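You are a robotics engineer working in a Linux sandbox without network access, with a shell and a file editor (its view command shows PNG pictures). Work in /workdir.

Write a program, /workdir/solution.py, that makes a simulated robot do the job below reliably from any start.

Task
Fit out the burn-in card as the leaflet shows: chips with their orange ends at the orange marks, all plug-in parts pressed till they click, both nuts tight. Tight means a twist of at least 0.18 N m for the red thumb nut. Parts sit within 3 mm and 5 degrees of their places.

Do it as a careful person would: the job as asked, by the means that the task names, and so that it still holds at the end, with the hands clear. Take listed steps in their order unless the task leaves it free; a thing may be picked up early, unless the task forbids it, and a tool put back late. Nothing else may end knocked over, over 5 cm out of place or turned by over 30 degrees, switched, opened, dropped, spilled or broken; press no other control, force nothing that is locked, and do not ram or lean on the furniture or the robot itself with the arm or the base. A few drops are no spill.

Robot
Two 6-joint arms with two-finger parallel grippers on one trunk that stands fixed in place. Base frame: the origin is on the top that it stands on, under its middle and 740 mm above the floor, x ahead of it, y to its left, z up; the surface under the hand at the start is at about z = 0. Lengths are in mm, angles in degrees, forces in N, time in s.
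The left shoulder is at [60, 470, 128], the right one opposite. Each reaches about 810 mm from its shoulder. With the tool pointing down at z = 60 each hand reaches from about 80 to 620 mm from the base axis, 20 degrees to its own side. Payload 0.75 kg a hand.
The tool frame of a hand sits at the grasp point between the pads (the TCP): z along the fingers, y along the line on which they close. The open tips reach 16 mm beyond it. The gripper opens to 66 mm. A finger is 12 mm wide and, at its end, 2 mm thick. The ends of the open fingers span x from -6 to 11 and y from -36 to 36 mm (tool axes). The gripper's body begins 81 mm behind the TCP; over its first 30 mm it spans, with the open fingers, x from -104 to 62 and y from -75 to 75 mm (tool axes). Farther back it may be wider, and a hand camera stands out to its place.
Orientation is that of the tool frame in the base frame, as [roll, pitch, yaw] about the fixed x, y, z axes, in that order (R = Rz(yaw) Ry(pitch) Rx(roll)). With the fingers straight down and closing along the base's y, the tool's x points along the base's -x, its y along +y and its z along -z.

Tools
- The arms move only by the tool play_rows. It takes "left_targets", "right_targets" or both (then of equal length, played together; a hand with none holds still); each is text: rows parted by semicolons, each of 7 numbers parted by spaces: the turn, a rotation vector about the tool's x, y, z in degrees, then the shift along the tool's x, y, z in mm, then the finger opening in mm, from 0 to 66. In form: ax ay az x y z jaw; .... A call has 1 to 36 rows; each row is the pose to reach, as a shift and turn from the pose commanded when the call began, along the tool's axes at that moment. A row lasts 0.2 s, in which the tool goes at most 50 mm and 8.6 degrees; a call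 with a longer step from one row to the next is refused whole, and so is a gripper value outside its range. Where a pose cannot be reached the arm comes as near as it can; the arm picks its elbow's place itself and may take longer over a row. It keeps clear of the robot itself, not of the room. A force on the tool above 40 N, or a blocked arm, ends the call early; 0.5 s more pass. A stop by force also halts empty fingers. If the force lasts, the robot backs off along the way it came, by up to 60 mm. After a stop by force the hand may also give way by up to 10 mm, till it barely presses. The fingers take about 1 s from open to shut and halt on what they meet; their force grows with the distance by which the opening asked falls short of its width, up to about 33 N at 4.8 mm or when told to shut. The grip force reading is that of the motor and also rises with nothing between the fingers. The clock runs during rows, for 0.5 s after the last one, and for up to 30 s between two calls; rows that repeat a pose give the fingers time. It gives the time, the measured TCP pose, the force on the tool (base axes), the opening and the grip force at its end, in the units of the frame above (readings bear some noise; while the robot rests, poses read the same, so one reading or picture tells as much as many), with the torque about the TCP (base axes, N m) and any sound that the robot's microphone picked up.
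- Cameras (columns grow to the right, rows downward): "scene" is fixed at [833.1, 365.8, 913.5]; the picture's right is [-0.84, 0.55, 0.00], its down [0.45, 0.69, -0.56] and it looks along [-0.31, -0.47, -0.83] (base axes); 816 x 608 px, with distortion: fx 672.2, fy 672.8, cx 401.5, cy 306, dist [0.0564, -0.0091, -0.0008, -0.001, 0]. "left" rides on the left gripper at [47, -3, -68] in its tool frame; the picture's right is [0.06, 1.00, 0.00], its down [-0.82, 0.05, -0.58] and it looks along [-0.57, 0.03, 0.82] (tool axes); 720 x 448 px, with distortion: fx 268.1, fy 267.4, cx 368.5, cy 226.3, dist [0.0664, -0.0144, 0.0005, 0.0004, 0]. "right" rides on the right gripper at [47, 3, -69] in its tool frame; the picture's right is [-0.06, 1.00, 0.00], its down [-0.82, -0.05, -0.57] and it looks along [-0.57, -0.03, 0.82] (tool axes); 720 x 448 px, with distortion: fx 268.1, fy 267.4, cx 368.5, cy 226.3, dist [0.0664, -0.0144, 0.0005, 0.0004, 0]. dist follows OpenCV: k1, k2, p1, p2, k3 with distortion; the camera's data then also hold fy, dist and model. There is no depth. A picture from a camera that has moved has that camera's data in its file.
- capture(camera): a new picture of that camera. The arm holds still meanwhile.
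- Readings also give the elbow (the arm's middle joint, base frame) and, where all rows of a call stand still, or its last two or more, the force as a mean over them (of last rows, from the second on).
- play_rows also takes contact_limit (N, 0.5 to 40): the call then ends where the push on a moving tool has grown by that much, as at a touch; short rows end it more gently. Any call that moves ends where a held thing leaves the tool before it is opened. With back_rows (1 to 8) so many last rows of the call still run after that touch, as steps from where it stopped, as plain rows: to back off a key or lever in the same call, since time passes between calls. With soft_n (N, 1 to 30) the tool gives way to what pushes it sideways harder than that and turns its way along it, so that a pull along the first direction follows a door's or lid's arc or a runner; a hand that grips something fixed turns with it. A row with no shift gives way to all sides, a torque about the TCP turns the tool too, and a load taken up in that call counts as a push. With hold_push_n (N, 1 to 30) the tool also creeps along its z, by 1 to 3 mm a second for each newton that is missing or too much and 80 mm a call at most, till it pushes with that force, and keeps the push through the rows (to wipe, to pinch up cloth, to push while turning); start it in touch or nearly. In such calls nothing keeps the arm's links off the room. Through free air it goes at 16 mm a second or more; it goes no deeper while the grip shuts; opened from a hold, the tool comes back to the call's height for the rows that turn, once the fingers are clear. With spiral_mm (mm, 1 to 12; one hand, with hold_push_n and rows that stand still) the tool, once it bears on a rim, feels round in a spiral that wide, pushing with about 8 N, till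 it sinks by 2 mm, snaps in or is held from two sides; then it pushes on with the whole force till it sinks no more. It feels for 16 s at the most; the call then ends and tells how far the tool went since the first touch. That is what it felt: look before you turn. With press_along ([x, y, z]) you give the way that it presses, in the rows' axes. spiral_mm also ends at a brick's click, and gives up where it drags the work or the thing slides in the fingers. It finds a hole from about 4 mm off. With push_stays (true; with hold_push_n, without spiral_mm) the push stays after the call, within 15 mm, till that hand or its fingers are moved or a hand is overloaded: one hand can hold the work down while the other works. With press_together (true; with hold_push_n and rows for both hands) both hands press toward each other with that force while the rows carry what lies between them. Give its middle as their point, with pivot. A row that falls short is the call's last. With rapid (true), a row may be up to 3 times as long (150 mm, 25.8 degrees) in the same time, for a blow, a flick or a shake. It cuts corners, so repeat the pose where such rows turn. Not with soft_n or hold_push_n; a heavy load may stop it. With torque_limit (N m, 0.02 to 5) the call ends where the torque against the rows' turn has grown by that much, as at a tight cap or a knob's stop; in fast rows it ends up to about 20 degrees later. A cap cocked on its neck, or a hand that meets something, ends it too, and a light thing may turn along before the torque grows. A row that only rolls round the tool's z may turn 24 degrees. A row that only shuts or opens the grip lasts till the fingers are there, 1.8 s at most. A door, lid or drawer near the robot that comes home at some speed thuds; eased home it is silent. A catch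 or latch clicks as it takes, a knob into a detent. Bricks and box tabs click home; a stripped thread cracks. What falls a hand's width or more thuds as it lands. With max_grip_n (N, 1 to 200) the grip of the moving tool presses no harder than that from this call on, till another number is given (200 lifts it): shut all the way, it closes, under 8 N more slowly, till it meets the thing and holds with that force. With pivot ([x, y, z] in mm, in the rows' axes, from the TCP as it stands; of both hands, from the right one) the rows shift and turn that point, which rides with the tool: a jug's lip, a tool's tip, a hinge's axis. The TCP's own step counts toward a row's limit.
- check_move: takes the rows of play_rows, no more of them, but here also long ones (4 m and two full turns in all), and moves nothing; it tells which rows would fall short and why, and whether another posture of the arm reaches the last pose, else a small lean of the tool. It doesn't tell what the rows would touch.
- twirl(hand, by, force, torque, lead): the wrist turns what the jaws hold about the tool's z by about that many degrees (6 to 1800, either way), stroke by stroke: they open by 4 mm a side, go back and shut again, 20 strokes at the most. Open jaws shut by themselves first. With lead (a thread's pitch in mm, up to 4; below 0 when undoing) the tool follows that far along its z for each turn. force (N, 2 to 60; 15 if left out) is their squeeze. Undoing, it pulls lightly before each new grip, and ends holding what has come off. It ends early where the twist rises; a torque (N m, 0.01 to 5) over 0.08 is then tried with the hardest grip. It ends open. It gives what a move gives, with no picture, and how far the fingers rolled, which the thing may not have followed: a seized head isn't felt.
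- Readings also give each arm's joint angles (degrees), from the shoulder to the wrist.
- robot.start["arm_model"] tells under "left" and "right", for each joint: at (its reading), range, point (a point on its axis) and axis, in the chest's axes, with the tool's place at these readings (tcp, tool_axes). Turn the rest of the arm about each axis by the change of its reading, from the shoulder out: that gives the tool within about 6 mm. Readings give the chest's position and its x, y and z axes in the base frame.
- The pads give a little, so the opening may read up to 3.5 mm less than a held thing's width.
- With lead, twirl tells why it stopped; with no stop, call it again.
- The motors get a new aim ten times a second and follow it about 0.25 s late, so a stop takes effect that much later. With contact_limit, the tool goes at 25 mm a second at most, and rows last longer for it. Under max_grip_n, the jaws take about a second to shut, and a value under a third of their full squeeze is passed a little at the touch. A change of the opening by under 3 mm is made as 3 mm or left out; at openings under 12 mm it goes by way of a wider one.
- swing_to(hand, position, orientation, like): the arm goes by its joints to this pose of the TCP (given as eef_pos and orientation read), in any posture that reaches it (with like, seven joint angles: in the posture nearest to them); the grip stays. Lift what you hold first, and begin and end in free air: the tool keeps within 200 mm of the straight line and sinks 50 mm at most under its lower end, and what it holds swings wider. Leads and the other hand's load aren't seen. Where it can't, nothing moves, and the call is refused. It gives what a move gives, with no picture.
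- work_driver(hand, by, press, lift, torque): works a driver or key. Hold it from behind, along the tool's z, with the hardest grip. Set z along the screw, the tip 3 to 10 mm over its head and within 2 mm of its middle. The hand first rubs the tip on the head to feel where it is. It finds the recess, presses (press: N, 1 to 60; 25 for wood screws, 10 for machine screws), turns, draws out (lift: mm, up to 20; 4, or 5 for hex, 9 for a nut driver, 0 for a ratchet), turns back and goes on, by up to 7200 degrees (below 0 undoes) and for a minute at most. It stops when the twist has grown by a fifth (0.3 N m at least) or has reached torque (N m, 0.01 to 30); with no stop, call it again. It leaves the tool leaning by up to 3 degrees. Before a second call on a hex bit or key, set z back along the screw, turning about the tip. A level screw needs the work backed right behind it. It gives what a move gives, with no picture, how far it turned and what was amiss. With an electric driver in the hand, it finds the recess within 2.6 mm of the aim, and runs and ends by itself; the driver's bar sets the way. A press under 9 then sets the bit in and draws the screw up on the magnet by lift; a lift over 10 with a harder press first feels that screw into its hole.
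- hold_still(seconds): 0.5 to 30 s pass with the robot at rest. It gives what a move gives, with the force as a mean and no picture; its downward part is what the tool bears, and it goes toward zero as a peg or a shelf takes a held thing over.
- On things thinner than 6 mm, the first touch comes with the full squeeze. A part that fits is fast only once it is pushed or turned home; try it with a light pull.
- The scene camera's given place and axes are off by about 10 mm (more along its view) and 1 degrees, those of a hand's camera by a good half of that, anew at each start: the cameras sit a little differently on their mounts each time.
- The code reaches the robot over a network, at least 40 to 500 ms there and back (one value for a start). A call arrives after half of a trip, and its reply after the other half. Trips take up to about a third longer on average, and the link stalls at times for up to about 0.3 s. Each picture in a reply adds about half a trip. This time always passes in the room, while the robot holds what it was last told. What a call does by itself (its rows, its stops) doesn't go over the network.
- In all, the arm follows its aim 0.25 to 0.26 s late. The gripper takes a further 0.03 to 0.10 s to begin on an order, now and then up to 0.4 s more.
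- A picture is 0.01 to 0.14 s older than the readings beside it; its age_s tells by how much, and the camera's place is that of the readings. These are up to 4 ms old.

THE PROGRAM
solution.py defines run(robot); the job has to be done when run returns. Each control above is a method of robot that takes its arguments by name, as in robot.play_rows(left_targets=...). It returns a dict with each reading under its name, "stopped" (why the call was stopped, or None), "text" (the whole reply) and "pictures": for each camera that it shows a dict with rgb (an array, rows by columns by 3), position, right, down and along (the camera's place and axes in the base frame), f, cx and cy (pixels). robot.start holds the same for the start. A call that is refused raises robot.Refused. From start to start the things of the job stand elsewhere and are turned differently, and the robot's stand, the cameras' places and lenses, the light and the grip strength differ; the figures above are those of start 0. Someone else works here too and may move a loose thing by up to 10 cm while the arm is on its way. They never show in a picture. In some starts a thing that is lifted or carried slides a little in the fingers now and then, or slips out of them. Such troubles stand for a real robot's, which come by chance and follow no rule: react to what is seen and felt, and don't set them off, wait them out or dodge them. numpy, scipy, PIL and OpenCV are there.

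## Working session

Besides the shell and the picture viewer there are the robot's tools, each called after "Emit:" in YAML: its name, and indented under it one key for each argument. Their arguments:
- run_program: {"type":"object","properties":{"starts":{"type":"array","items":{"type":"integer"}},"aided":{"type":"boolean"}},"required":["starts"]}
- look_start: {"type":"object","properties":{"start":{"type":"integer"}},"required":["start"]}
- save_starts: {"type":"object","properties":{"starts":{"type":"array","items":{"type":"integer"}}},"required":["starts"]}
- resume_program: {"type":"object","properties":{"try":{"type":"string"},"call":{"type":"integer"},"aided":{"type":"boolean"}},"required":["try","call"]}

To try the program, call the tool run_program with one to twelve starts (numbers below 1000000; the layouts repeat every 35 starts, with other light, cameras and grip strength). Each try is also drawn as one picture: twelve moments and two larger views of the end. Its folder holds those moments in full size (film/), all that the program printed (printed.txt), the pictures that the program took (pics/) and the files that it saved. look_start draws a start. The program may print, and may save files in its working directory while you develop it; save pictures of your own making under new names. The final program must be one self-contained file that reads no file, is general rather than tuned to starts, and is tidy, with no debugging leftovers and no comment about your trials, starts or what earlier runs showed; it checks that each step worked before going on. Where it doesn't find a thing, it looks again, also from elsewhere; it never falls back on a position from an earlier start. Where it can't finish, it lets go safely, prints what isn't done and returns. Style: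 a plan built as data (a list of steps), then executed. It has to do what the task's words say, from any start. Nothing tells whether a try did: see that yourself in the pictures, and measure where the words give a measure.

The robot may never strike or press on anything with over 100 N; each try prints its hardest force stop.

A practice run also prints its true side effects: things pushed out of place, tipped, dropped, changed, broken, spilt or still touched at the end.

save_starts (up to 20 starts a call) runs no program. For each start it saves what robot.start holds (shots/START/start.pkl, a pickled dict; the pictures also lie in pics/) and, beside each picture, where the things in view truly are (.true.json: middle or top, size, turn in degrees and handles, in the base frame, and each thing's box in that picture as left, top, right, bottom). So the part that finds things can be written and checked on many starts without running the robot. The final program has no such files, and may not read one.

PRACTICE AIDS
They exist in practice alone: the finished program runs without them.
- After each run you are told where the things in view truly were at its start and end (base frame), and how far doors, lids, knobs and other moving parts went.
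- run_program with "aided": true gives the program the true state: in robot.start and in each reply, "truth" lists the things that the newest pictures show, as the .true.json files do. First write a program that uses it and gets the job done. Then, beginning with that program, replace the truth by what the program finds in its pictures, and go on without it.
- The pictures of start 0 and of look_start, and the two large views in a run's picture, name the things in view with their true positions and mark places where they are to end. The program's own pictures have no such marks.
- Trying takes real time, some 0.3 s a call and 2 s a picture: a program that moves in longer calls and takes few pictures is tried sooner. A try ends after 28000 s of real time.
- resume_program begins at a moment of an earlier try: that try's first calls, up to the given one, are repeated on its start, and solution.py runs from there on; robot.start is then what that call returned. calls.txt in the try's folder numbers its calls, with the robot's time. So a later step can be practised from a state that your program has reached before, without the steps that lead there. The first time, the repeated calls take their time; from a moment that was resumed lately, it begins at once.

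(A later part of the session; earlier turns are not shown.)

View /workdir/view/a.png

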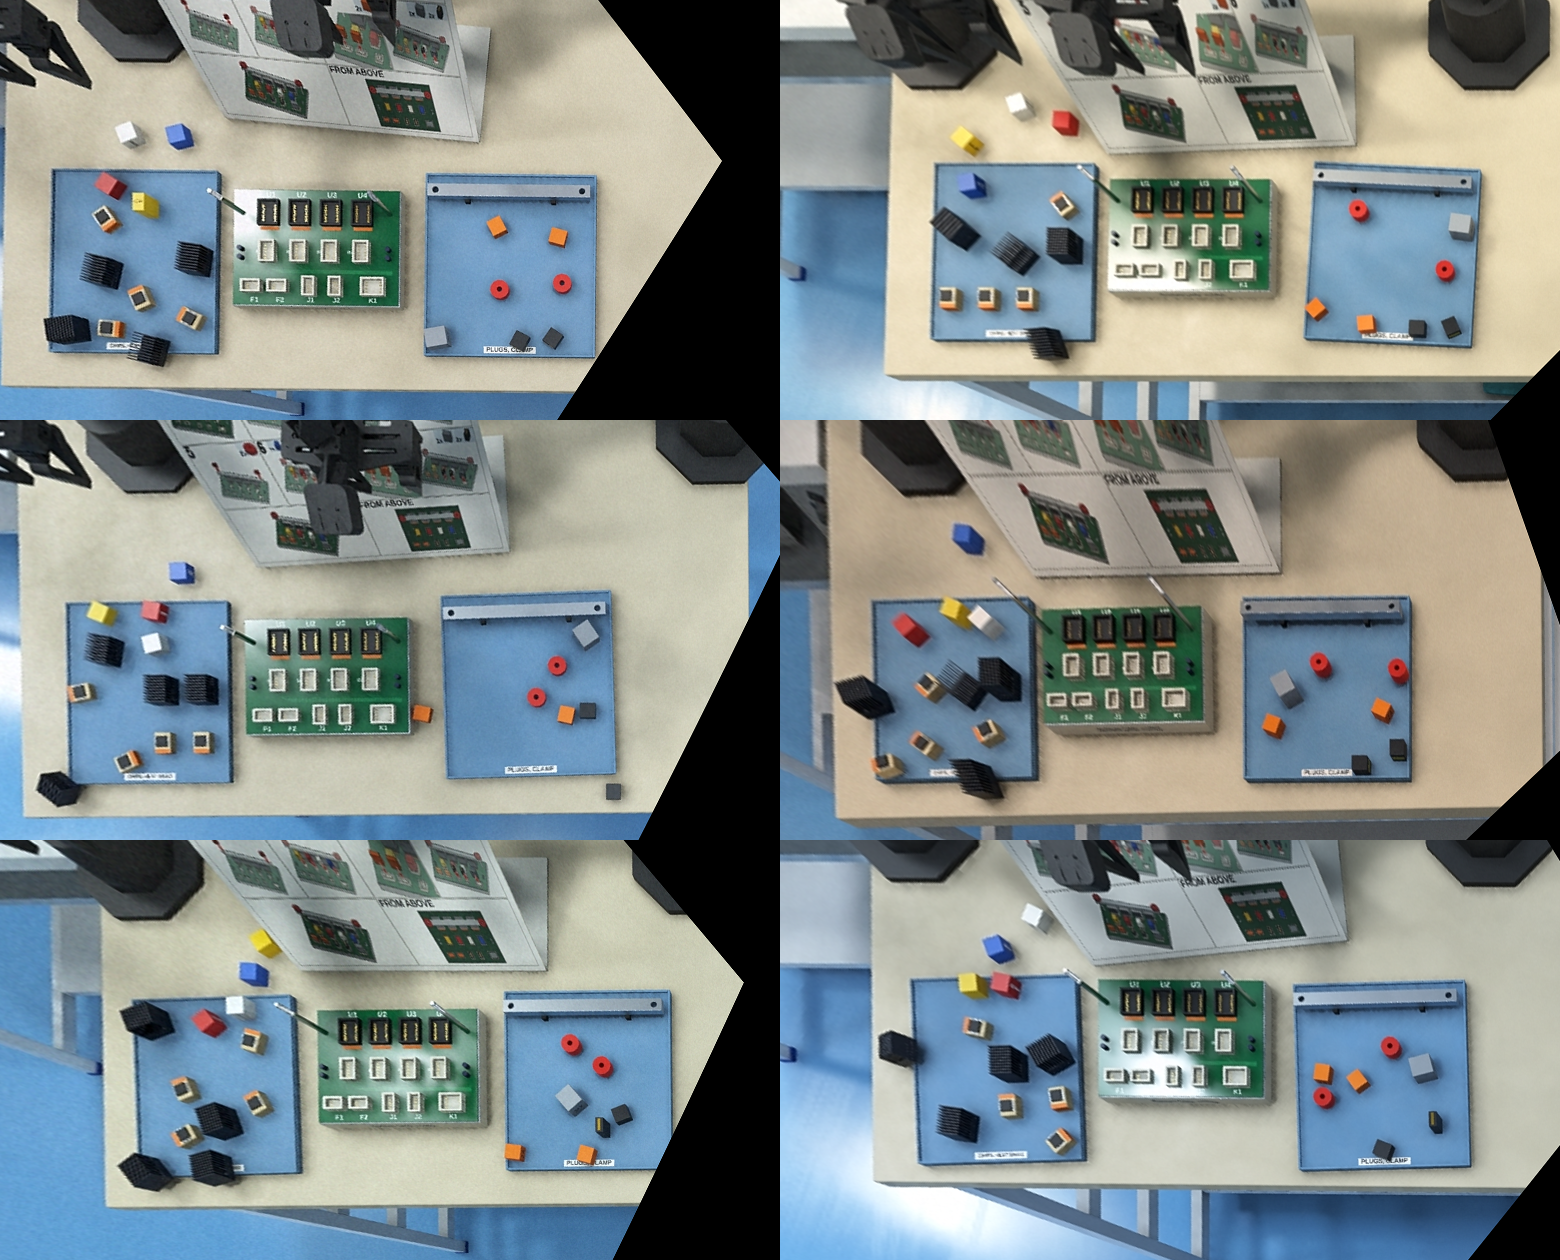

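```bash
cd /workdir; cat > tools/base0.py <<'EOF'
import numpy as np, cv2, pickle, time
from scipy.spatial.transform import Rotation as Rot
np.set_printoptions(precision=1,suppress=True,linewidth=200)
DOWN=np.diag([-1.,1.,-1.])
def rz(a): return Rot.from_euler('z',a,degrees=True).as_matrix()
def ry(a): return Rot.from_euler('y',a,degrees=True).as_matrix()
def rx(a): return Rot.from_euler('x',a,degrees=True).as_matrix()
def rpy(o): return Rot.from_euler('xyz',o,degrees=True).as_matrix()
def rv(R): return Rot.from_matrix(R).as_rotvec(degrees=True)
def vr(v): return Rot.from_rotvec(v,degrees=True).as_matrix()
LOG=[]
class Arm:
    def __init__(s,robot,side):
        s.robot=robot; s.side=side; s.take(robot.start); s.cp=s.p.copy(); s.cR=s.R.copy(); s.jaw=66.
    def take(s,r):
        s.r=r; s.p=np.array(r[s.side+'_eef_pos']); s.R=rpy(r[s.side+'_orientation']); s.f=np.array(r[s.side+'_ft_force']); s.w=r[s.side+'_grip_width']; s.q=np.array(r[s.side+'_joint angles'])
    def rows(s,poses):
        return '; '.join(' '.join('%.3f'%v for v in [*rv(s.cR.T@R),*(s.cR.T@(p-s.cp)),j]) for p,R,j in poses)
    def play(s,poses,**k):
        r=s.robot.play_rows(**{s.side+'_targets':s.rows(poses)},**k); s.take(r)
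        s.cp,s.cR,s.jaw=poses[-1]
        return r
    def go(s,p=None,R=None,jaw=None,step=40,turn=8,hold=0,say=True,**k):
        p=s.cp if p is None else np.array(p,float); R=s.cR if R is None else R; jaw=s.jaw if jaw is None else jaw
        w=rv(s.cR.T@R); n=max(1,int(np.ceil(max(np.linalg.norm(p-s.cp)/step,np.linalg.norm(w)/turn))))
        poses=[(s.cp+(p-s.cp)*i/n,s.cR@vr(w*i/n),jaw) for i in range(1,n+1)]+[(p,R,jaw)]*hold
        for i in range(0,len(poses),36):
            r=s.play(poses[i:i+36],**k)
            if r['stopped']: break
        if say: print(s.side,'t',r['time'],'cmd',p,'err',s.p-p,'rot',rv(s.R@R.T),'f',s.f,'w',s.w,'q',s.q,r['stopped'])
        return r
def snap(robot,cam,tag):
    r=robot.capture(camera=cam)
    pickle.dump(r,open(tag+'.pkl','wb'))
    return r
EOF
cat tools/base0.py > solution.py; cat >> solution.py <<'EOF'
def run(robot):
    L=Arm(robot,'left'); R=Arm(robot,'right')
    print({k:v for k,v in robot.start.items() if k not in('pictures','arm_model','text')})
    r=L.go([330,200,260],DOWN); print(r['text']); print(r.keys(), r['pictures'].keys())
    r=snap(robot,'scene','s0'); print(r['text'])
    R.go([420,-250,280],DOWN)
    R.go([400,-190,260],rz(90)@DOWN)
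    R.go([350,-190,240],rz(179)@DOWN)
    r=snap(robot,'right','l0');print(r['text'])
    R.go([300,-220,230],rz(180)@ry(-20)@DOWN)
    snap(robot,'right','l1')
    R.go([310,-120,230],rz(180)@ry(-20)@DOWN)
    snap(robot,'right','l2')
    R.go([320,-20,230],rz(180)@ry(-20)@DOWN)
    snap(robot,'right','l3')
    R.go([340,-20,150],rz(180)@ry(-20)@DOWN)
    snap(robot,'right','l4')
    R.go([335,-120,150],rz(180)@ry(-20)@DOWN)
    snap(robot,'right','l5')
    R.go([330,-220,150],rz(180)@ry(-20)@DOWN)
    snap(robot,'right','l6')
    R.go([440,-200,200],rz(90)@DOWN)
    R.go([440,-170,140],DOWN)
    snap(robot,'right','c0')
    R.go([440,-170,140],ry(30)@DOWN)
    snap(robot,'right','c1')
    R.go([480,-170,70],DOWN)
    snap(robot,'right','c2')
EOF
```

```text
(no output)
```

Emit:
run_program:
  starts: [0]
  aided: true

```text
start 0: the program ran to its end; ended at 33 s after 25 calls; force stops 0; side effects: none; picture: runs/004_start0/film.png
truly, at the start (base frame, mm): burn-in card middle [475.0, -170.0, 46.0], turned 90.0 degrees; heat sink middle [517.0, -514.0, 22.0], turned -102.0 degrees; heat sink middle [612.0, -567.0, 22.0], turned -171.0 degrees; heat sink middle [643.0, -434.0, 25.0], turned 76.0 degrees; heat sink middle [496.0, -366.0, 22.0], turned -97.0 degrees; clamp bar middle [380.0, 140.0, 21.0], turned 90.0 degrees; chip carrier middle [430.0, -514.0, 16.0], turned 126.0 degrees; chip carrier middle [608.0, -504.0, 16.0], turned 175.0 degrees; chip carrier middle [558.0, -456.0, 16.0], turned -65.0 degrees; chip carrier middle [590.0, -375.0, 16.0], turned -26.0 degrees; yellow load module middle [410.0, -445.0, 22.0], turned 90.0 degrees; red load module middle [376.0, -506.0, 17.0], turned -20.0 degrees; white load module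 middle [288.0, -483.0, 9.0], turned -158.0 degrees; blue load module middle [290.0, -403.0, 9.0], turned 105.0 degrees; orange fuse holder middle [451.0, 219.0, 15.0], turned 166.0 degrees; orange fuse holder middle [435.0, 119.0, 15.0], turned -63.0 degrees
truly, at the end (base frame, mm): burn-in card middle [475.0, -170.0, 46.0], turned 90.0 degrees; heat sink middle [517.0, -514.0, 22.0], turned -102.0 degrees; heat sink middle [612.0, -567.0, 22.0], turned -171.0 degrees; heat sink middle [643.0, -434.0, 25.0], turned 76.0 degrees; heat sink middle [496.0, -366.0, 22.0], turned -97.0 degrees; clamp bar middle [380.0, 140.0, 21.0], turned 90.0 degrees; chip carrier middle [430.0, -514.0, 16.0], turned 126.0 degrees; chip carrier middle [608.0, -504.0, 16.0], turned 175.0 degrees; chip carrier middle [558.0, -456.0, 16.0], turned -65.0 degrees; chip carrier middle [590.0, -375.0, 16.0], turned -26.0 degrees; yellow load module middle [410.0, -445.0, 22.0], turned 90.0 degrees; red load module middle [376.0, -506.0, 17.0], turned -20.0 degrees; blue load module middle [290.0, -403.0, 9.0], turned 105.0 degrees; orange fuse holder middle [451.0, 219.0, 15.0], turned 166.0 degrees; orange fuse holder middle [435.0, 119.0, 15.0], turned -63.0 degrees; black shorting plug middle [621.0, 158.0, 15.0], turned 158.0 degrees
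entation', 'left_ft_force', 'left_wrist_torque', 'left_grip_width', 'left_grasp_force', 'left_joint angles', 'left_elbow', 'right_eef_pos', 'right_orientation', 'right_ft_force', 'right_wrist_torque', 'right_grip_width', 'right_grasp_force', 'right_joint angles', 'right_elbow', "left joints allow a turn about the tool's z of", 'chest position', 'chest axes', 'truth', 'pictures']) dict_keys([])
taken
right t 3.9 cmd [ 420. -250.  280.] err [ 0.  -0.8 -1.2] rot [-0.3  0.1  0.2] f [-11.   -6.5  -8.4] w 65.9 q [ 31.4  14.2   0.   61.4  -0.2 104.6  31.2] None
right t 7.1 cmd [ 400. -190.  260.] err [-0.7 -1.3  0. ] rot [-0.4  0.2 -0.4] f [-4.8 -5.2 -3.2] w 65.9 q [ 39.5  17.6   0.   60.1  -0.3 102.7 -50.2] None
right t 10.4 cmd [ 350. -190.  240.] err [ 2.3  1.4 -5.1] rot [-0.8  0.2 -0.6] f [10.8  9.9  6.3] w 65.9 q [  44.1    9.6    0.    76.4   -0.4   94.6 -134.4] None
taken
right t 12.2 cmd [ 300. -220.  230.] err [ 4.6  2.6 -3.3] rot [-0.8 -0.4 -0. ] f [10.2  8.6  2.7] w 65.9 q [  39.3    8.4    0.    81.8   12.1  105.3 -139. ] None
right t 14.1 cmd [ 310. -120.  230.] err [ 1.  -2.6 -1.5] rot [-0.5 -0.5 -0. ] f [ -9.3 -10.   -7.5] w 65.9 q [  47.7   23.5    0.    59.3   14.9  110.2 -128.7] None
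right t 15.9 cmd [320. -20. 230.] err [ -2.7 -30.7  -2. ] rot [-0.6 -0.5 -0.1] f [ -9.4 -11.3  -5.6] w 65.9 q [  52.4   46.2    0.    19.6   18.5  125.4 -118.2] None
right t 17.7 cmd [340. -20. 150.] err [ -3.2 -28.1 -11.8] rot [-1.5  0.5  0.2] f [16.5 20.7  3.4] w 65.9 q [  50.9   43.7    0.    42.1   15.6  107.8 -126. ] None
right t 19.5 cmd [ 335. -120.  150.] err [ -3.  -28.1  -5.9] rot [-0.9  0.3 -0.1] f [11.6 11.5  1.8] w 65.9 q [  43.6   23.7    0.    75.4   13.3   96.3 -136.5] None
right t 21.3 cmd [ 330. -220.  150.] err [ -1.4 -28.7  -4.2] rot [-0.5  0.3 -0. ] f [10.5  6.7  1.4] w 65.9 q [  33.4   10.9    0.    94.2   10.6   92.2 -147.8] None
right t 25.0 cmd [ 440. -200.  200.] err [ -4.7 -32.5  -1.4] rot [ 0.  -0.1  0.4] f [-10.5  -7.8  -6.8] w 65.9 q [ 32.3  16.8   0.   73.1  -0.1  90.  -58.1] None
right t 28.1 cmd [ 440. -170.  140.] err [ -1.7 -32.3   3.4] rot [ 0.1 -0.2  0. ] f [1.6 0.2 4.4] w 65.9 q [35.3 21.6  0.  76.5  0.  81.7 35.3] None
right t 30.3 cmd [ 440. -170.  140.] err [ -3.5 -31.2  -0.8] rot [-0.3 -0.5  0.2] f [-17.1 -10.3  -4.2] w 65.9 q [ 29.7  42.4   0.   46.9  15.4 116.2  33.1] None
right t 32.3 cmd [ 480. -170.   70.] err [ -2.6 -31.5 -10.1] rot [-0.6  1.4 -0.2] f [15.8  9.2 -1.5] w 65.9 q [32.6 33.3  0.  73.5  0.3 74.7 32.7] None
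```

```bash
cd /workdir; ls runs/004_start0 runs/004_start0/*/; cut -c1-600 runs/004_start0/printed.txt | head -40; cat runs/004_start0/calls.txt | cut -c1-200 | head -12
```

```text
runs/004_start0:
c0.pkl
c1.pkl
c2.pkl
calls.txt
film
film.png
l0.pkl
l1.pkl
l2.pkl
l3.pkl
l4.pkl
l5.pkl
l6.pkl
pics
printed.txt
s0.pkl
solution.py

runs/004_start0/film/:
00_0s.png
01_2s.png
02_2s.png
03_10s.png
04_10s.png
05_16s.png
06_16s.png
07_21s.png
08_21s.png
09_28s.png
10_28s.png
11_33s.png

runs/004_start0/pics/:
000_left.json
000_left.png
000_right.json
000_right.png
000_scene.json
000_scene.png
002_scene.json
002_scene.png
007_right.json
007_right.png
009_right.json
009_right.png
011_right.json
011_right.png
014_right.json
014_right.png
016_right.json
016_right.png
018_right.json
018_right.png
021_right.json
021_right.png
025_right.json
025_right.png
027_right.json
027_right.png
029_right.json
029_right.png
{'stopped': None, 'time': 0.0, 'left_eef_pos': [288.0, 4.6, 217.2], 'left_orientation': [179.1, -0.5, 179.7], 'left_ft_force': [0.1, 1.6, -0.4], 'left_wrist_torque': [-0.01, -0.01, -0.03], 'left_grip_width': 65.9, 'left_grasp_force': 0.0, 'left_joint angles': [63.9, 39.7, 0.0, 31.6, 0.1, 109.7, 63.6], 'left_elbow': [164.8, 256.9, 320.9], 'right_eef_pos': [365.6, -359.5, 247.2], 'right_orientation': [-179.7, -0.7, 180.0], 'right_ft_force': [-0.4, -0.3, -0.1], 'right_wrist_torque': [0.0, 0.02, 0.0], 'right_grip_width': 65.9, 'right_grasp_force': 0.1, 'right_joint angles': [19.9, -6.0, 0.0, 93.2,
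left t 1.9 cmd [330. 200. 260.] err [-0.5  0.  -3.6] rot [-0.   0.4  0.2] f [ 8.  -8.8  5.3] w 65.9 q [44.9  4.8  0.  78.6  0.4 96.9 45.1] None
time: 1.9
left_eef_pos: [329.5, 200.0, 256.4]
left_orientation: [-180.0, -0.4, -179.8]
left_ft_force: [8.0, -8.8, 5.3]
left_wrist_torque: [0.21, 0.05, 0.03]
left_grip_width: 65.9
left_grasp_force: 0.1
left_joint angles: [44.9, 4.8, 0.0, 78.6, 0.4, 96.9, 45.1]
left_elbow: [120.2, 410.2, 421.9]
right_eef_pos: [365.7, -359.4, 247.3]
right_orientation: [-179.7, -0.7, -179.9]
right_ft_force: [-0.5, 0.1, -2.3]
right_wrist_torque: [0.16, -0.24, 0.01]
right_grip_width: 65.9
right_grasp_force: 0.0
right_joint angles: [19.9, -6.0, 0.0, 93.2, 0.0, 93.6, 19.8]
right_elbow: [85.9, -460.0, 432.9]
left joints allow a turn about the tool's z of: [220.0, -130.0]
chest position: [0.0, -0.0, 127.9]
chest axes: [[1.0, 0.0, 0.0], [0.0, 1.0, 0.0], [0.0, 0.0, 1.0]]
dict_keys(['stopped', 'text', 'time', 'left_eef_pos', 'left_orientation', 'left_ft_force', 'left_wrist_torque', 'left_grip_width', 'left_grasp_force', 'left_joint angles', 'left_elbow', 'right_eef_pos', 'right_orientation', 'right_ft_force', 'right_wrist_torque', 'right_grip_width', 'right_grasp_force', 'right_joint angles', 'right_elbow', "left joints allow a turn about the tool's z of", 'chest position', 'chest axes', 'truth', 'pictures']) dict_keys([])
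taken
right t 3.9 cmd [ 420. -250.  280.] err [ 0.  -0.8 -1.2] rot [-0.3  0.1  0.2] f [-11.   -6.5  -8.4] w 65.9 q [ 31.4  14.2   0.   61.4  -0.2 104.6  31.2] None
right t 7.1 cmd [ 400. -190.  260.] err [-0.7 -1.3  0. ] rot [-0.4  0.2 -0.4] f [-4.8 -5.2 -3.2] w 65.9 q [ 39.5  17.6   0.   60.1  -0.3 102.7 -50.2] None
right t 10.4 cmd [ 350. -190.  240.] err [ 2.3  1.4 -5.1] rot [-0.8  0.2 -0.6] f [10.8  9.9  6.3] w 65.9 q [  44.1    9.6    0.    76.4   -0.4   94.6 -134.4] None
taken
right t 12.2 cmd [ 300. -220.  230.] err [ 4.6  2.6 -3.3] rot [-0.8 -0.4 -0. ] f [10.2  8.6  2.7] w 65.9 q [  39.3    8.4    0.    81.8   12.1  105.3 -139. ] None
right t 14.1 cmd [ 310. -120.  230.] err [ 1.  -2.6 -1.5] rot [-0.5 -0.5 -0. ] f [ -9.3 -10.   -7.5] w 65.9 q [  47.7   23.5    0.    59.3   14.9  110.2 -128.7] None
right t 15.9 cmd [320. -20. 230.] err [ -2.7 -30.7  -2. ] rot [-0.6 -0.5 -0.1] f [ -9.4 -11.3  -5.6] w 65.9 q [  52.4   46.2    0.    19.6   18.5  125.4 -118.2] None
right t 17.7 cmd [340. -20. 150.] err [ -3.2 -28.1 -11.8] rot [-1.5  0.5  0.2] f [16.5 20.7  3.4] w 65.9 q [  50.9   43.7    0.    42.1   15.6  107.8 -126. ] None
right t 19.5 cmd [ 335. -120.  150.] err [ -3.  -28.1  -5.9] rot [-0.9  0.3 -0.1] f [11.6 11.5  1.8] w 65.9 q [  43.6   23.7    0.    75.4   13.3   96.3 -136.5] None
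right t 21.3 cmd [ 330. -220.  150.] err [ -1.4 -28.7  -4.2] rot [-0.5  0.3 -0. ] f [10.5  6.7  1.4] w 65.9 q [  33.4   10.9    0.    94.2   10.6   92.2 -147.8] None
right t 25.0 cmd [ 440. -200.  200.] err [ -4.7 -32.5  -1.4] rot [ 0.  -0.1  0.4] f [-10.5  -7.8  -6.8] w 65.9 q [ 32.3  16.8   0.   73.1  -0.1  90.  -58.1] None
right t 28.1 cmd [ 440. -170.  140.] err [ -1.7 -32.3   3.4] rot [ 0.1 -0.2  0. ] f [1.6 0.2 4.4] w 65.9 q [35.3 21.6  0.  76.5  0.  81.7 35.3] None
right t 30.3 cmd [ 440. -170.  140.] err [ -3.5 -31.2  -0.8] rot [-0.3 -0.5  0.2] f [-17.1 -10.3  -4.2] w 65.9 q [ 29.7  42.4   0.   46.9  15.4 116.2  33.1] None
right t 32.3 cmd [ 480. -170.   70.] err [ -2.6 -31.5 -10.1] rot [-0.6  1.4 -0.2] f [15.8  9.2 -1.5] w 65.9 q [32.6 33.3  0.  73.5  0.3 74.7 32.7] None
1 1.9 s play_rows
2 2.2 s capture
3 3.9 s play_rows
4 7.1 s play_rows
5 10.4 s play_rows
6 10.7 s capture
7 12.2 s play_rows
8 12.5 s capture
9 14.1 s play_rows
10 14.4 s capture
11 15.9 s play_rows
12 16.2 s capture
```

```bash
cd /workdir/runs/004_start0; python3 -c "
import pickle,cv2,numpy as np
g=lambda t:pickle.load(open(t+'.pkl','rb'))['pictures']['right']['rgb'][:,:,::-1]
cv2.imwrite('/workdir/view/a.png',np.vstack([np.hstack([g('l0'),g('l1')]),np.hstack([g('l3'),g('l4')])]))
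cv2.imwrite('/workdir/view/b.png',np.vstack([np.hstack([g('l5'),g('c0')]),np.hstack([g('c1'),g('c2')])]))
im=pickle.load(open('s0.pkl','rb'))['pictures']['scene']['rgb'][:,:,::-1]
cv2.imwrite('/workdir/view/c.png',cv2.resize(im[10:370,450:770],None,fx=3,fy=3,interpolation=cv2.INTER_CUBIC))
print([ (t['name']) for t in pickle.load(open('l3.pkl','rb'))['truth']])
print(pickle.load(open('c2.pkl','rb'))['truth'])
" | cut -c1-1500
```

```text
['burn-in card', 'heat sink', 'heat sink', 'heat sink', 'heat sink', 'clamp bar', 'chip carrier', 'chip carrier', 'chip carrier', 'chip carrier', 'yellow load module', 'red load module', 'white load module', 'blue load module', 'orange fuse holder', 'orange fuse holder']
[{'name': 'burn-in card', 'centre': [475.0, -170.0, 46.0], 'size': [270.0, 190.0, 92.0], 'yaw': 90.0, 'tilt': 0, 'foot_top_z': [0.0, 92.0]}, {'name': 'heat sink', 'centre': [517.0, -514.0, 22.0], 'size': [36.0, 44.0, 28.0], 'yaw': -102.0, 'tilt': 0, 'foot_top_z': [8.0, 36.0]}, {'name': 'heat sink', 'centre': [612.0, -567.0, 22.0], 'size': [36.0, 44.0, 28.0], 'yaw': -171.0, 'tilt': 0, 'foot_top_z': [8.0, 36.0]}, {'name': 'heat sink', 'centre': [643.0, -434.0, 25.0], 'size': [36.0, 44.0, 28.0], 'yaw': 76.0, 'tilt': 0, 'foot_top_z': [11.0, 39.0]}, {'name': 'heat sink', 'centre': [496.0, -366.0, 22.0], 'size': [36.0, 44.0, 28.0], 'yaw': -97.0, 'tilt': 0, 'foot_top_z': [8.0, 36.0]}, {'name': 'clamp bar', 'centre': [380.0, 140.0, 21.0], 'size': [262.0, 20.0, 10.0], 'yaw': 90.0, 'tilt': 0, 'foot_top_z': [16.0, 26.0]}, {'name': 'chip carrier', 'centre': [430.0, -514.0, 16.0], 'size': [26.0, 34.0, 15.0], 'yaw': 126.0, 'tilt': 0, 'foot_top_z': [8.0, 23.0]}, {'name': 'chip carrier', 'centre': [608.0, -504.0, 16.0], 'size': [26.0, 34.0, 15.0], 'yaw': 175.0, 'tilt': 0, 'foot_top_z':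 [8.0, 23.0]}, {'name': 'chip carrier', 'centre': [558.0, -456.0, 16.0], 'size': [26.0, 34.0, 15.0], 'yaw': -65.0, 'tilt': 0, 'foot_top_z': [8.0, 23.0]}, {'name': 'chip carrier', 'centre': [590.0, -375.0, 16.0], 'size': [26.0, 34.0, 15.0], 'yaw': -26.0, 'tilt': 0, 'foot_top_z': [8.0, 23.0]}, {'name': 'yellow load module', 'centre': [410.0, -445.0, 22.0], 'size': [18.0, 28.0, 28.0], 'yaw': 90.0, 'tilt': 0, 'foot
```

View /workdir/view/a.png

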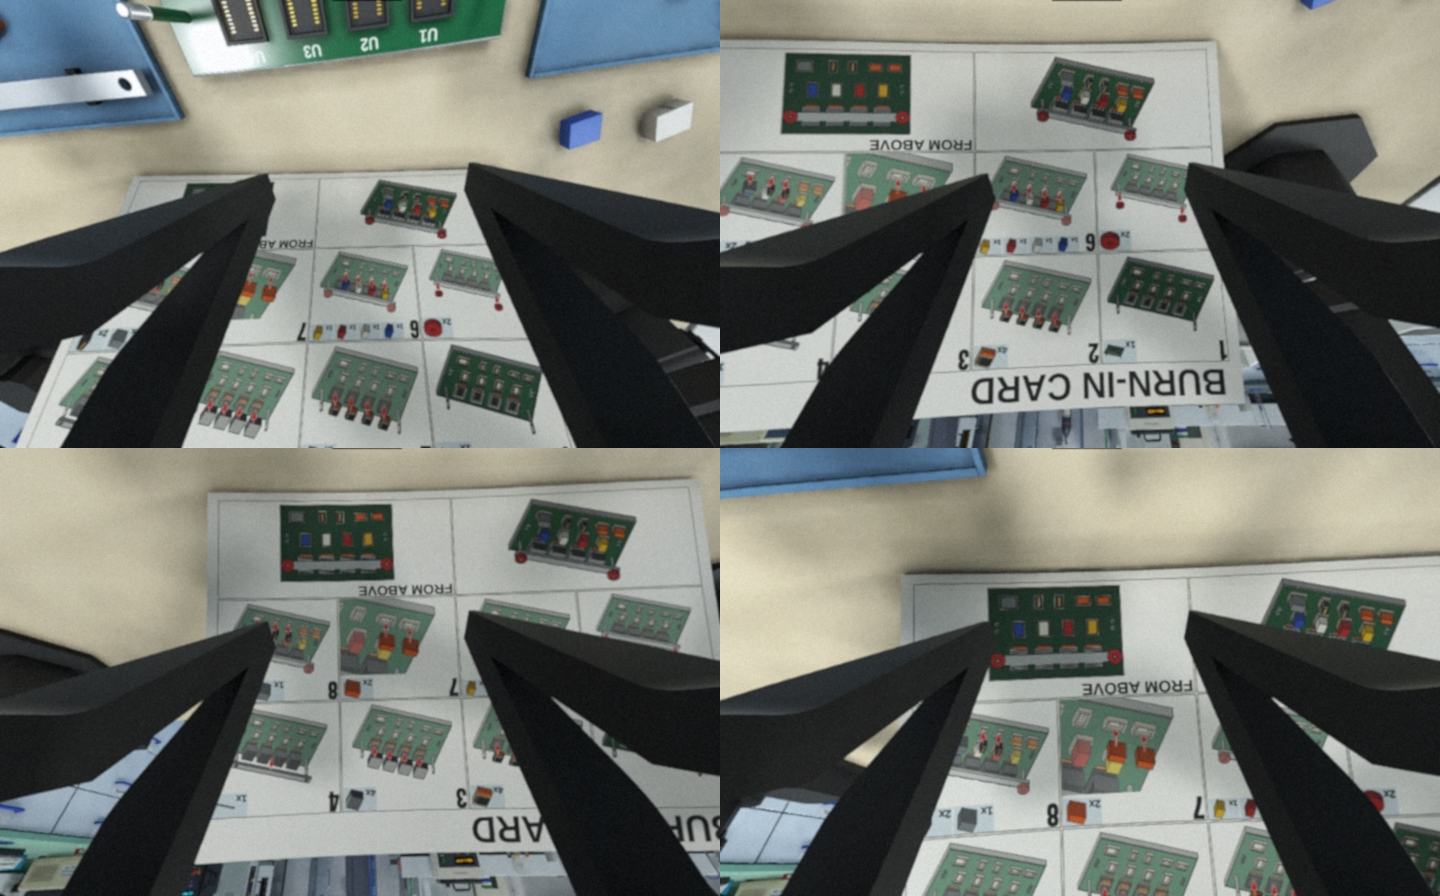

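View /workdir/view/b.png

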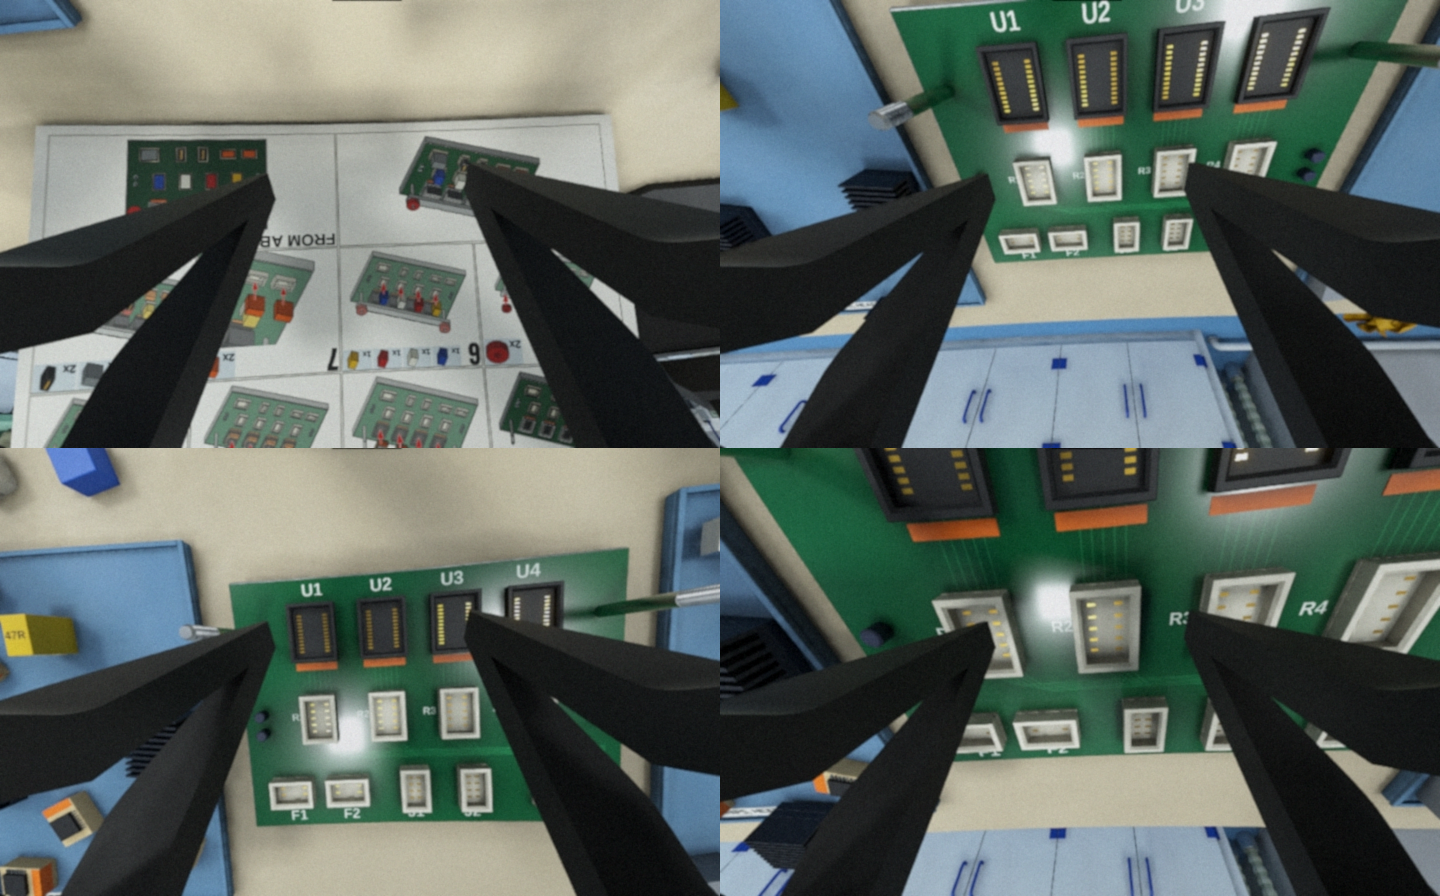

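```bash
cd /workdir; cat > tools/kin0.py <<'EOF'
SIGN={'left':-1.,'right':1.}
BASE={'left':np.array([60,470,128.]),'right':np.array([60,-470,128.])}
LO=np.array([-175,-104,2,-175,-105,-175.]); HI=np.array([175,70,178,175,126,175.])
def q6(side,q7):
    s=SIGN[side]; q=np.asarray(q7,float); return np.array([s*q[0],q[1],q[3],s*q[4],q[5],s*q[6]])
def fk(side,q,full=False):
    p=BASE[side].copy(); R=np.eye(3); P=[];A=[]
    for f,ax,a,d in zip((rz,ry,ry,rz,ry,rz),(2,1,1,2,1,2),q,([0,0,0],[59.55,0,300],[0,0,200],[0,0,100],[0,0,0],[0,0,199.75])):
        P.append(p); A.append(R[:,ax]); R=R@f(a); p=p+R@np.array(d,float)
    return (p,R,np.array(P),np.array(A)) if full else (p,R)
def jac(side,q):
    p,R,P,A=fk(side,q,True); return np.vstack([np.cross(A,p-P).T,A.T])
def ik(side,p,R):
    w=np.asarray(p,float)-199.75*R[:,2]-BASE[side]; a=np.hypot(59.55,300); b=300.
    q1=np.arctan2(w[1],w[0]); r=np.hypot(w[0],w[1]); d=np.hypot(r,w[2])
    if d>=a+b: return None
    u=np.arctan2(r,w[2])-np.arccos((a*a+d*d-b*b)/(2*a*d)); e=np.pi-np.arccos((a*a+b*b-d*d)/(2*a*b))
    off=np.arctan2(59.55,300); q=np.degrees([q1,u-off,e+off])
    M=(rz(q[0])@ry(q[1]+q[2])).T@R
    return np.r_[q,np.degrees([np.arctan2(M[1,2],M[0,2]),np.arccos(M[2,2]),np.arctan2(M[2,1],-M[2,0])])]
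EOF
cat tools/base0.py tools/kin0.py > /tmp/t.py; cat >> /tmp/t.py <<'EOF'
import glob
np.set_printoptions(precision=2)
for f in sorted(glob.glob('runs/004_start0/*.pkl'))[:6]+['shots/3/start.pkl']:
    r=pickle.load(open(f,'rb'))
    for side in ['right','left']:
        q=q6(side,r[side+'_joint angles']); p,R=fk(side,q)
        print(side,p-r[side+'_eef_pos'],rv(R@rpy(r[side+'_orientation']).T),ik(side,r[side+'_eef_pos'],rpy(r[side+'_orientation']))-q)
for i in range(6):
    r=pickle.load(open(f'shots/{i}/start.pkl','rb'))
    for side in ['right','left']:
        R=rpy(r[side+'_orientation']); c=r['pictures'][side]
        print(side,R.T@(c['position']-r[side+'_eef_pos']),R.T@c['right'],R.T@c['along'],c['cx'],c['cy'],c['fy'],c['dist'].tolist(),c['rgb'].shape,r['pictures']['scene']['rgb'].shape)
EOF
python3 /tmp/t.py
```

```text
Traceback (most recent call last):
  File "/tmp/t.py", line 61, in <module>
    q=q6(side,r[side+'_joint angles']); p,R=fk(side,q)
              ~^^^^^^^^^^^^^^^^^^^^^^
KeyError: 'right_joint angles'
```

```bash
cd /workdir; python3 -c "
import pickle
r=pickle.load(open('runs/004_start0/c0.pkl','rb')); print(r.keys(), r['text'], {k:v for k,v in r['pictures']['right'].items() if k!='rgb'})"; sed -i "s#sorted(glob.glob('runs/004_start0/\*.pkl'))\[:6\]+\['shots/3/start.pkl'\]#['shots/%d/start.pkl'%i for i in range(4)]#" /tmp/t.py; python3 /tmp/t.py
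```

```text
dict_keys(['stopped', 'text', 'taken', 'truth', 'pictures']) taken {'position': array([ 391.5, -199.9,  211.4]), 'right': array([0.0626, 0.9981, 0.0035]), 'down': array([ 0.8144, -0.0532,  0.5779]), 'along': array([ 0.577 , -0.0334, -0.816 ]), 'f': 268.1, 'cx': 368.5, 'cy': 226.3, 'fy': 267.4, 'dist': array([ 0.0664, -0.0144,  0.0005,  0.0004,  0.    ]), 'model': 'radial', 'age_s': 0.046}
right [-0.27  0.03  0.31] [0.03 0.05 0.1 ] [ 0.01  0.02  0.04 -0.04 -0.1   0.1 ]
left [-0.35 -0.03  0.05] [-0.05  0.03 -0.03] [ 0.02  0.11 -0.18  0.05  0.11  0.01]
right [ 0.13  0.02 -0.36] [-0.02  0.04  0.  ] [ 0.02 -0.05  0.01 -0.01  0.    0.02]
left [-0.27 -0.13 -0.46] [ 0.03  0.03 -0.11] [ 0.03 -0.   -0.09  0.01  0.05 -0.08]
right [ 0.05  0.22 -0.26] [0.   0.07 0.1 ] [ 0.01 -0.07  0.05 -0.05 -0.02  0.11]
left [-0.21 -0.2   0.11] [-0.   0.  -0.1] [ 0.04 -0.01  0.04 -0.   -0.03 -0.06]
right [0.16 0.26 0.34] [ 0.08 -0.04  0.1 ] [ 0.   -0.02  0.09 -0.04  0.01  0.09]
left [0.05 0.16 0.39] [-0.09  0.    0.  ] [-0.03  0.15 -0.21  0.04  0.14 -0.01]
right [ 46.64   2.44 -68.75] [-0.06  1.   -0.  ] [-0.57 -0.03  0.82] 368.5 226.3 267.4 [0.0664, -0.0144, 0.0005, 0.0004, 0.0] (448, 720, 3) (608, 816, 3)
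left [ 47.47  -3.18 -67.55] [ 0.06  1.   -0.  ] [-0.57  0.03  0.82] 368.5 226.3 267.4 [0.0664, -0.0144, 0.0005, 0.0004, 0.0] (448, 720, 3) (608, 816, 3)
right [ 47.03   2.54 -68.76] [-0.06  1.    0.  ] [-0.57 -0.03  0.82] 368.5 226.3 267.4 [0.0664, -0.0144, 0.0005, 0.0004, 0.0] (448, 720, 3) (608, 816, 3)
left [ 47.71  -2.51 -67.36] [0.06 1.   0.  ] [-0.57  0.03  0.82] 368.5 226.3 267.4 [0.0664, -0.0144, 0.0005, 0.0004, 0.0] (448, 720, 3) (608, 816, 3)
right [ 47.19   2.72 -68.63] [-0.06  1.    0.  ] [-0.57 -0.03  0.82] 368.5 226.3 267.4 [0.0664, -0.0144, 0.0005, 0.0004, 0.0] (448, 720, 3) (608, 816, 3)
left [ 47.2   -2.49 -67.95] [0.06 1.   0.  ] [-0.57  0.03  0.82] 368.5 226.3 267.4 [0.0664, -0.0144, 0.0005, 0.0004, 0.0] (448, 720, 3) (608, 816, 3)
right [ 46.92   2.38 -68.64] [-0.06  1.    0.  ] [-0.57 -0.04  0.82] 368.5 226.3 267.4 [0.0664, -0.0144, 0.0005, 0.0004, 0.0] (448, 720, 3) (608, 816, 3)
left [ 47.75  -2.19 -67.21] [0.06 1.   0.  ] [-0.57  0.03  0.82] 368.5 226.3 267.4 [0.0664, -0.0144, 0.0005, 0.0004, 0.0] (448, 720, 3) (608, 816, 3)
right [ 47.4    3.22 -68.74] [-0.06  1.   -0.  ] [-0.57 -0.03  0.82] 368.5 226.3 267.4 [0.0664, -0.0144, 0.0005, 0.0004, 0.0] (448, 720, 3) (608, 816, 3)
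left [ 46.57  -2.72 -67.33] [ 0.06  1.   -0.  ] [-0.57  0.04  0.82] 368.5 226.3 267.4 [0.0664, -0.0144, 0.0005, 0.0004, 0.0] (448, 720, 3) (608, 816, 3)
right [ 47.12   3.14 -68.53] [-0.06  1.   -0.  ] [-0.57 -0.03  0.82] 368.5 226.3 267.4 [0.0664, -0.0144, 0.0005, 0.0004, 0.0] (448, 720, 3) (608, 816, 3)
left [ 46.75  -2.98 -67.63] [ 0.06  1.   -0.  ] [-0.57  0.03  0.82] 368.5 226.3 267.4 [0.0664, -0.0144, 0.0005, 0.0004, 0.0] (448, 720, 3) (608, 816, 3)
```

```bash
cd /workdir; cat > tools/base1.py <<'EOF'
def ori(R): return [float(v) for v in Rot.from_matrix(R).as_euler('xyz',degrees=True)]
def reach(side,p,R,m=3):
    q=ik(side,p,R); return q is not None and np.all(q>LO+m) and np.all(q<HI-m) and q[2]>22
def swing(a,p,R):
    q=ik(a.side,p,R); s=SIGN[a.side]
    r=a.robot.swing_to(hand=a.side,position=[float(v) for v in p],orientation=ori(R),like=[s*q[0],q[1],0,q[2],s*q[3],q[4],s*q[5]]); a.take(r); a.cp=np.array(p,float); a.cR=R
    print('swing',r['time'],a.p-p,rv(a.R@R.T),r['stopped'])
DATA=[]
def rec(a,tag='',pic=True,cam=None):
    d=dict(side=a.side,tag=tag,cp=a.cp.copy(),cR=a.cR.copy(),jaw=a.jaw,r={k:v for k,v in a.r.items() if k not in('pictures','arm_model')})
    if pic:
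        c=a.robot.capture(camera=cam or a.side); d['pic']=c['pictures'][cam or a.side]; d['truth']=c.get('truth')
    DATA.append(d)
def dump(): pickle.dump(DATA,open('data.pkl','wb'))
def campose(target,dist,R):
    """tool position that shows target in the free upper part of the picture"""
    d=R@np.array([-np.sin(np.radians(18)),0,np.cos(np.radians(18))])
    return np.array(target)-dist*d-R@np.array([47,0,-68.])
EOF
cat tools/base0.py tools/kin0.py tools/base1.py > solution.py; cat >> solution.py <<'EOF'
def run(robot):
    L=Arm(robot,'left'); R=Arm(robot,'right')
    T=robot.start['truth']; card=np.array([t for t in T if t['name']=='burn-in card'][0]['centre']); card[2]=15
    swing(L,[330,300,260],DOWN); swing(R,[330,-330,260],DOWN)
    rng=np.random.default_rng(1)
    for a in (R,L):
        for j in (66,50,35,20,8,0,20,66):
            a.go(jaw=j,hold=3,say=False); rec(a,'jaw')
        n=0
        while n<16:
            Rr=ry(rng.uniform(-35,20))@rx(rng.uniform(-30,30))@rz(rng.uniform(-110,110))@DOWN
            p=campose(card+[rng.uniform(-50,50),rng.uniform(-70,70),0],rng.uniform(170,260),Rr)
            if p[2]<125 or p[0]<330 or not reach(a.side,p,Rr,8): continue
            w=rv(a.cR.T@Rr)
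            if not all(reach(a.side,a.cp+(p-a.cp)*t,a.cR@vr(w*t)) for t in np.linspace(0,1,20)): continue
            a.go(p,Rr,say=False); rec(a,'card'); n+=1
        swing(a,[330,300*(1 if a is L else -1.1),260],DOWN)
    dump()
EOF
```

```text
(no output)
```

Emit:
run_program:
  starts: [8,12]
  aided: true

```text
start 8: the program ran to its end; ended at 119 s after 100 calls; force stops 0; side effects: none; picture: runs/005_start8/film.png
truly, at the start (base frame, mm): burn-in card middle [425.0, -20.0, 46.0], turned 90.0 degrees; heat sink middle [515.0, -320.0, 22.0], turned -71.0 degrees; heat sink middle [593.0, -329.0, 25.0], turned 107.0 degrees; heat sink middle [347.0, -437.0, 22.0], turned 20.0 degrees; heat sink middle [599.0, -440.0, 25.0], turned -52.0 degrees; clamp bar middle [330.0, 290.0, 21.0], turned 90.0 degrees; chip carrier middle [536.0, -383.0, 16.0], turned 29.0 degrees; chip carrier middle [458.0, -385.0, 16.0], turned -69.0 degrees; chip carrier middle [378.0, -269.0, 16.0], turned -105.0 degrees; chip carrier middle [482.0, -263.0, 16.0], turned -62.0 degrees; yellow load module middle [210.0, -253.0, 9.0], turned 31.0 degrees; red load module middle [348.0, -341.0, 17.0], turned -47.0 degrees; white load module middle [324.0, -287.0, 17.0], turned -154.0 degrees; blue load module middle [262.0, -274.0, 9.0], turned -5.0 degrees; orange fuse holder middle [573.0, 290.0, 15.0], turned 74.0 degrees; orange fuse holder middle [568.0, 169.0, 15.0], turned 173.0 degrees
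truly, at the end (base frame, mm): burn-in card middle [425.0, -20.0, 46.0], turned 90.0 degrees; heat sink middle [515.0, -320.0, 22.0], turned -71.0 degrees; heat sink middle [593.0, -329.0, 25.0], turned 107.0 degrees; heat sink middle [347.0, -437.0, 22.0], turned 20.0 degrees; heat sink middle [599.0, -440.0, 25.0], turned -52.0 degrees; clamp bar middle [330.0, 290.0, 21.0], turned 90.0 degrees; chip carrier middle [536.0, -383.0, 16.0], turned 29.0 degrees; chip carrier middle [458.0, -385.0, 16.0], turned -69.0 degrees; chip carrier middle [378.0, -269.0, 16.0], turned -105.0 degrees; chip carrier middle [482.0, -263.0, 16.0], turned -62.0 degrees; yellow load module middle [210.0, -253.0, 9.0], turned 31.0 degrees; red load module middle [348.0, -341.0, 17.0], turned -47.0 degrees; white load module middle [324.0, -287.0, 17.0], turned -154.0 degrees; blue load module middle [262.0, -274.0, 9.0], turned -5.0 degrees; orange fuse holder middle [573.0, 290.0, 15.0], turned 74.0 degrees; orange fuse holder middle [568.0, 169.0, 15.0], turned 173.0 degrees
swing 1.5 [ 0.8 -2.  -6.3] [ 0.6  1.  -0.1] None
swing 2.7 [ 1.   2.4 -5.8] [-0.5  1.1 -0.1] None
swing 60.1 [ 2.4  2.4 -5.9] [-0.2  1.  -0.1] None
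swing 119.4 [ 2.5 -2.1 -6.6] [0.6 0.7 0.3] None

start 12: the program ran to its end; ended at 155 s after 100 calls; force stops 0; side effects: none; picture: runs/005_start12/film.png
truly, at the start (base frame, mm): burn-in card middle [425.0, -20.0, 46.0], turned 90.0 degrees; heat sink middle [447.0, -425.0, 22.0], turned 90.0 degrees; heat sink middle [411.0, -362.0, 22.0], turned -90.0 degrees; heat sink middle [447.0, -293.0, 22.0], turned 90.0 degrees; heat sink middle [456.0, -235.0, 22.0], turned -95.0 degrees; clamp bar middle [358.0, 302.0, 21.0], turned 94.0 degrees; chip carrier middle [532.0, -422.0, 16.0], turned 90.0 degrees; chip carrier middle [505.0, -360.0, 16.0], turned 88.0 degrees; chip carrier middle [547.0, -296.0, 16.0], turned 128.0 degrees; chip carrier middle [550.0, -238.0, 16.0], turned 27.0 degrees; yellow load module middle [183.0, -312.0, 9.0], turned 169.0 degrees; red load module middle [242.0, -311.0, 9.0], turned -37.0 degrees; white load module middle [358.0, -389.0, 17.0], turned -20.0 degrees; blue load module middle [197.0, -365.0, 9.0], turned -108.0 degrees; orange fuse holder middle [603.0, 255.0, 15.0], turned 98.0 degrees; orange fuse holder middle [500.0, 351.0, 15.0], turned 16.0 degrees
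truly, at the end (base frame, mm): burn-in card middle [425.0, -20.0, 46.0], turned 90.0 degrees; heat sink middle [447.0, -425.0, 22.0], turned 90.0 degrees; heat sink middle [411.0, -362.0, 22.0], turned -90.0 degrees; heat sink middle [447.0, -293.0, 22.0], turned 90.0 degrees; heat sink middle [456.0, -235.0, 22.0], turned -95.0 degrees; clamp bar middle [358.0, 302.0, 21.0], turned 94.0 degrees; chip carrier middle [532.0, -422.0, 16.0], turned 90.0 degrees; chip carrier middle [505.0, -360.0, 16.0], turned 88.0 degrees; chip carrier middle [547.0, -296.0, 16.0], turned 128.0 degrees; chip carrier middle [550.0, -238.0, 16.0], turned 27.0 degrees; yellow load module middle [183.0, -312.0, 9.0], turned 169.0 degrees; red load module middle [242.0, -311.0, 9.0], turned -37.0 degrees; white load module middle [358.0, -389.0, 17.0], turned -20.0 degrees; blue load module middle [197.0, -365.0, 9.0], turned -108.0 degrees; orange fuse holder middle [603.0, 255.0, 15.0], turned 98.0 degrees; orange fuse holder middle [500.0, 351.0, 15.0], turned 16.0 degrees
swing 1.4 [ 1.6 -2.6 -6. ] [0.7 1.  0.1] None
swing 3.0 [ 1.4  2.  -5.7] [-0.5  1.3 -0.1] None
swing 78.0 [ 2.7  2.9 -6.7] [-0.4  1.3 -0.1] None
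swing 155.2 [ 3.7 -2.4 -7.1] [0.9 0.7 0.1] None
```

```bash
ls /workdir/runs
```

```text
003_start5
004_start0
005_start12
005_start8
```

```bash
cd /workdir; cat > /tmp/t.py <<'EOF'
import pickle,cv2,numpy as np
D=pickle.load(open('runs/005_start8/data.pkl','rb')); E=pickle.load(open('runs/005_start12/data.pkl','rb'))
g=lambda d:cv2.resize(d['pic']['rgb'][:,:,::-1],None,fx=.7,fy=.7,interpolation=cv2.INTER_AREA)
cv2.imwrite('view/a.png',np.vstack([np.hstack([g(D[i]) for i in (0,2,5)]),np.hstack([g(E[i]) for i in (0,2,5)]),np.hstack([g(D[i]) for i in (24,26,29)]),np.hstack([g(E[i]) for i in (24,26,29)])]))
for X in D,E:
  print([(d['jaw'],d['r'][d['side']+'_grip_width'],d['r'][d['side']+'_grasp_force']) for d in X if d['tag']=='jaw'])
EOF
python3 /tmp/t.py
```

```text
[(66, 66.1, 0.0), (50, 50.0, 0.0), (35, 35.0, 0.0), (20, 19.9, 0.1), (8, 8.0, 0.0), (0, 0.0, 25.9), (20, 19.9, 0.1), (66, 65.8, 0.1), (66, 66.1, 0.1), (50, 50.0, 0.1), (35, 35.0, 0.1), (20, 19.9, 0.0), (8, 8.0, 0.2), (0, 0.0, 26.1), (20, 19.9, 0.1), (66, 65.5, 0.0)]
[(66, 66.0, 0.0), (50, 50.0, 0.1), (35, 35.0, 0.1), (20, 20.1, 0.2), (8, 8.0, 0.1), (0, 0.0, 25.7), (20, 20.1, 0.0), (66, 66.0, 0.1), (66, 66.0, 0.1), (50, 50.0, 0.1), (35, 35.0, 0.0), (20, 20.1, 0.0), (8, 8.0, 0.0), (0, 0.0, 26.2), (20, 20.1, 0.1), (66, 66.0, 0.1)]
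```

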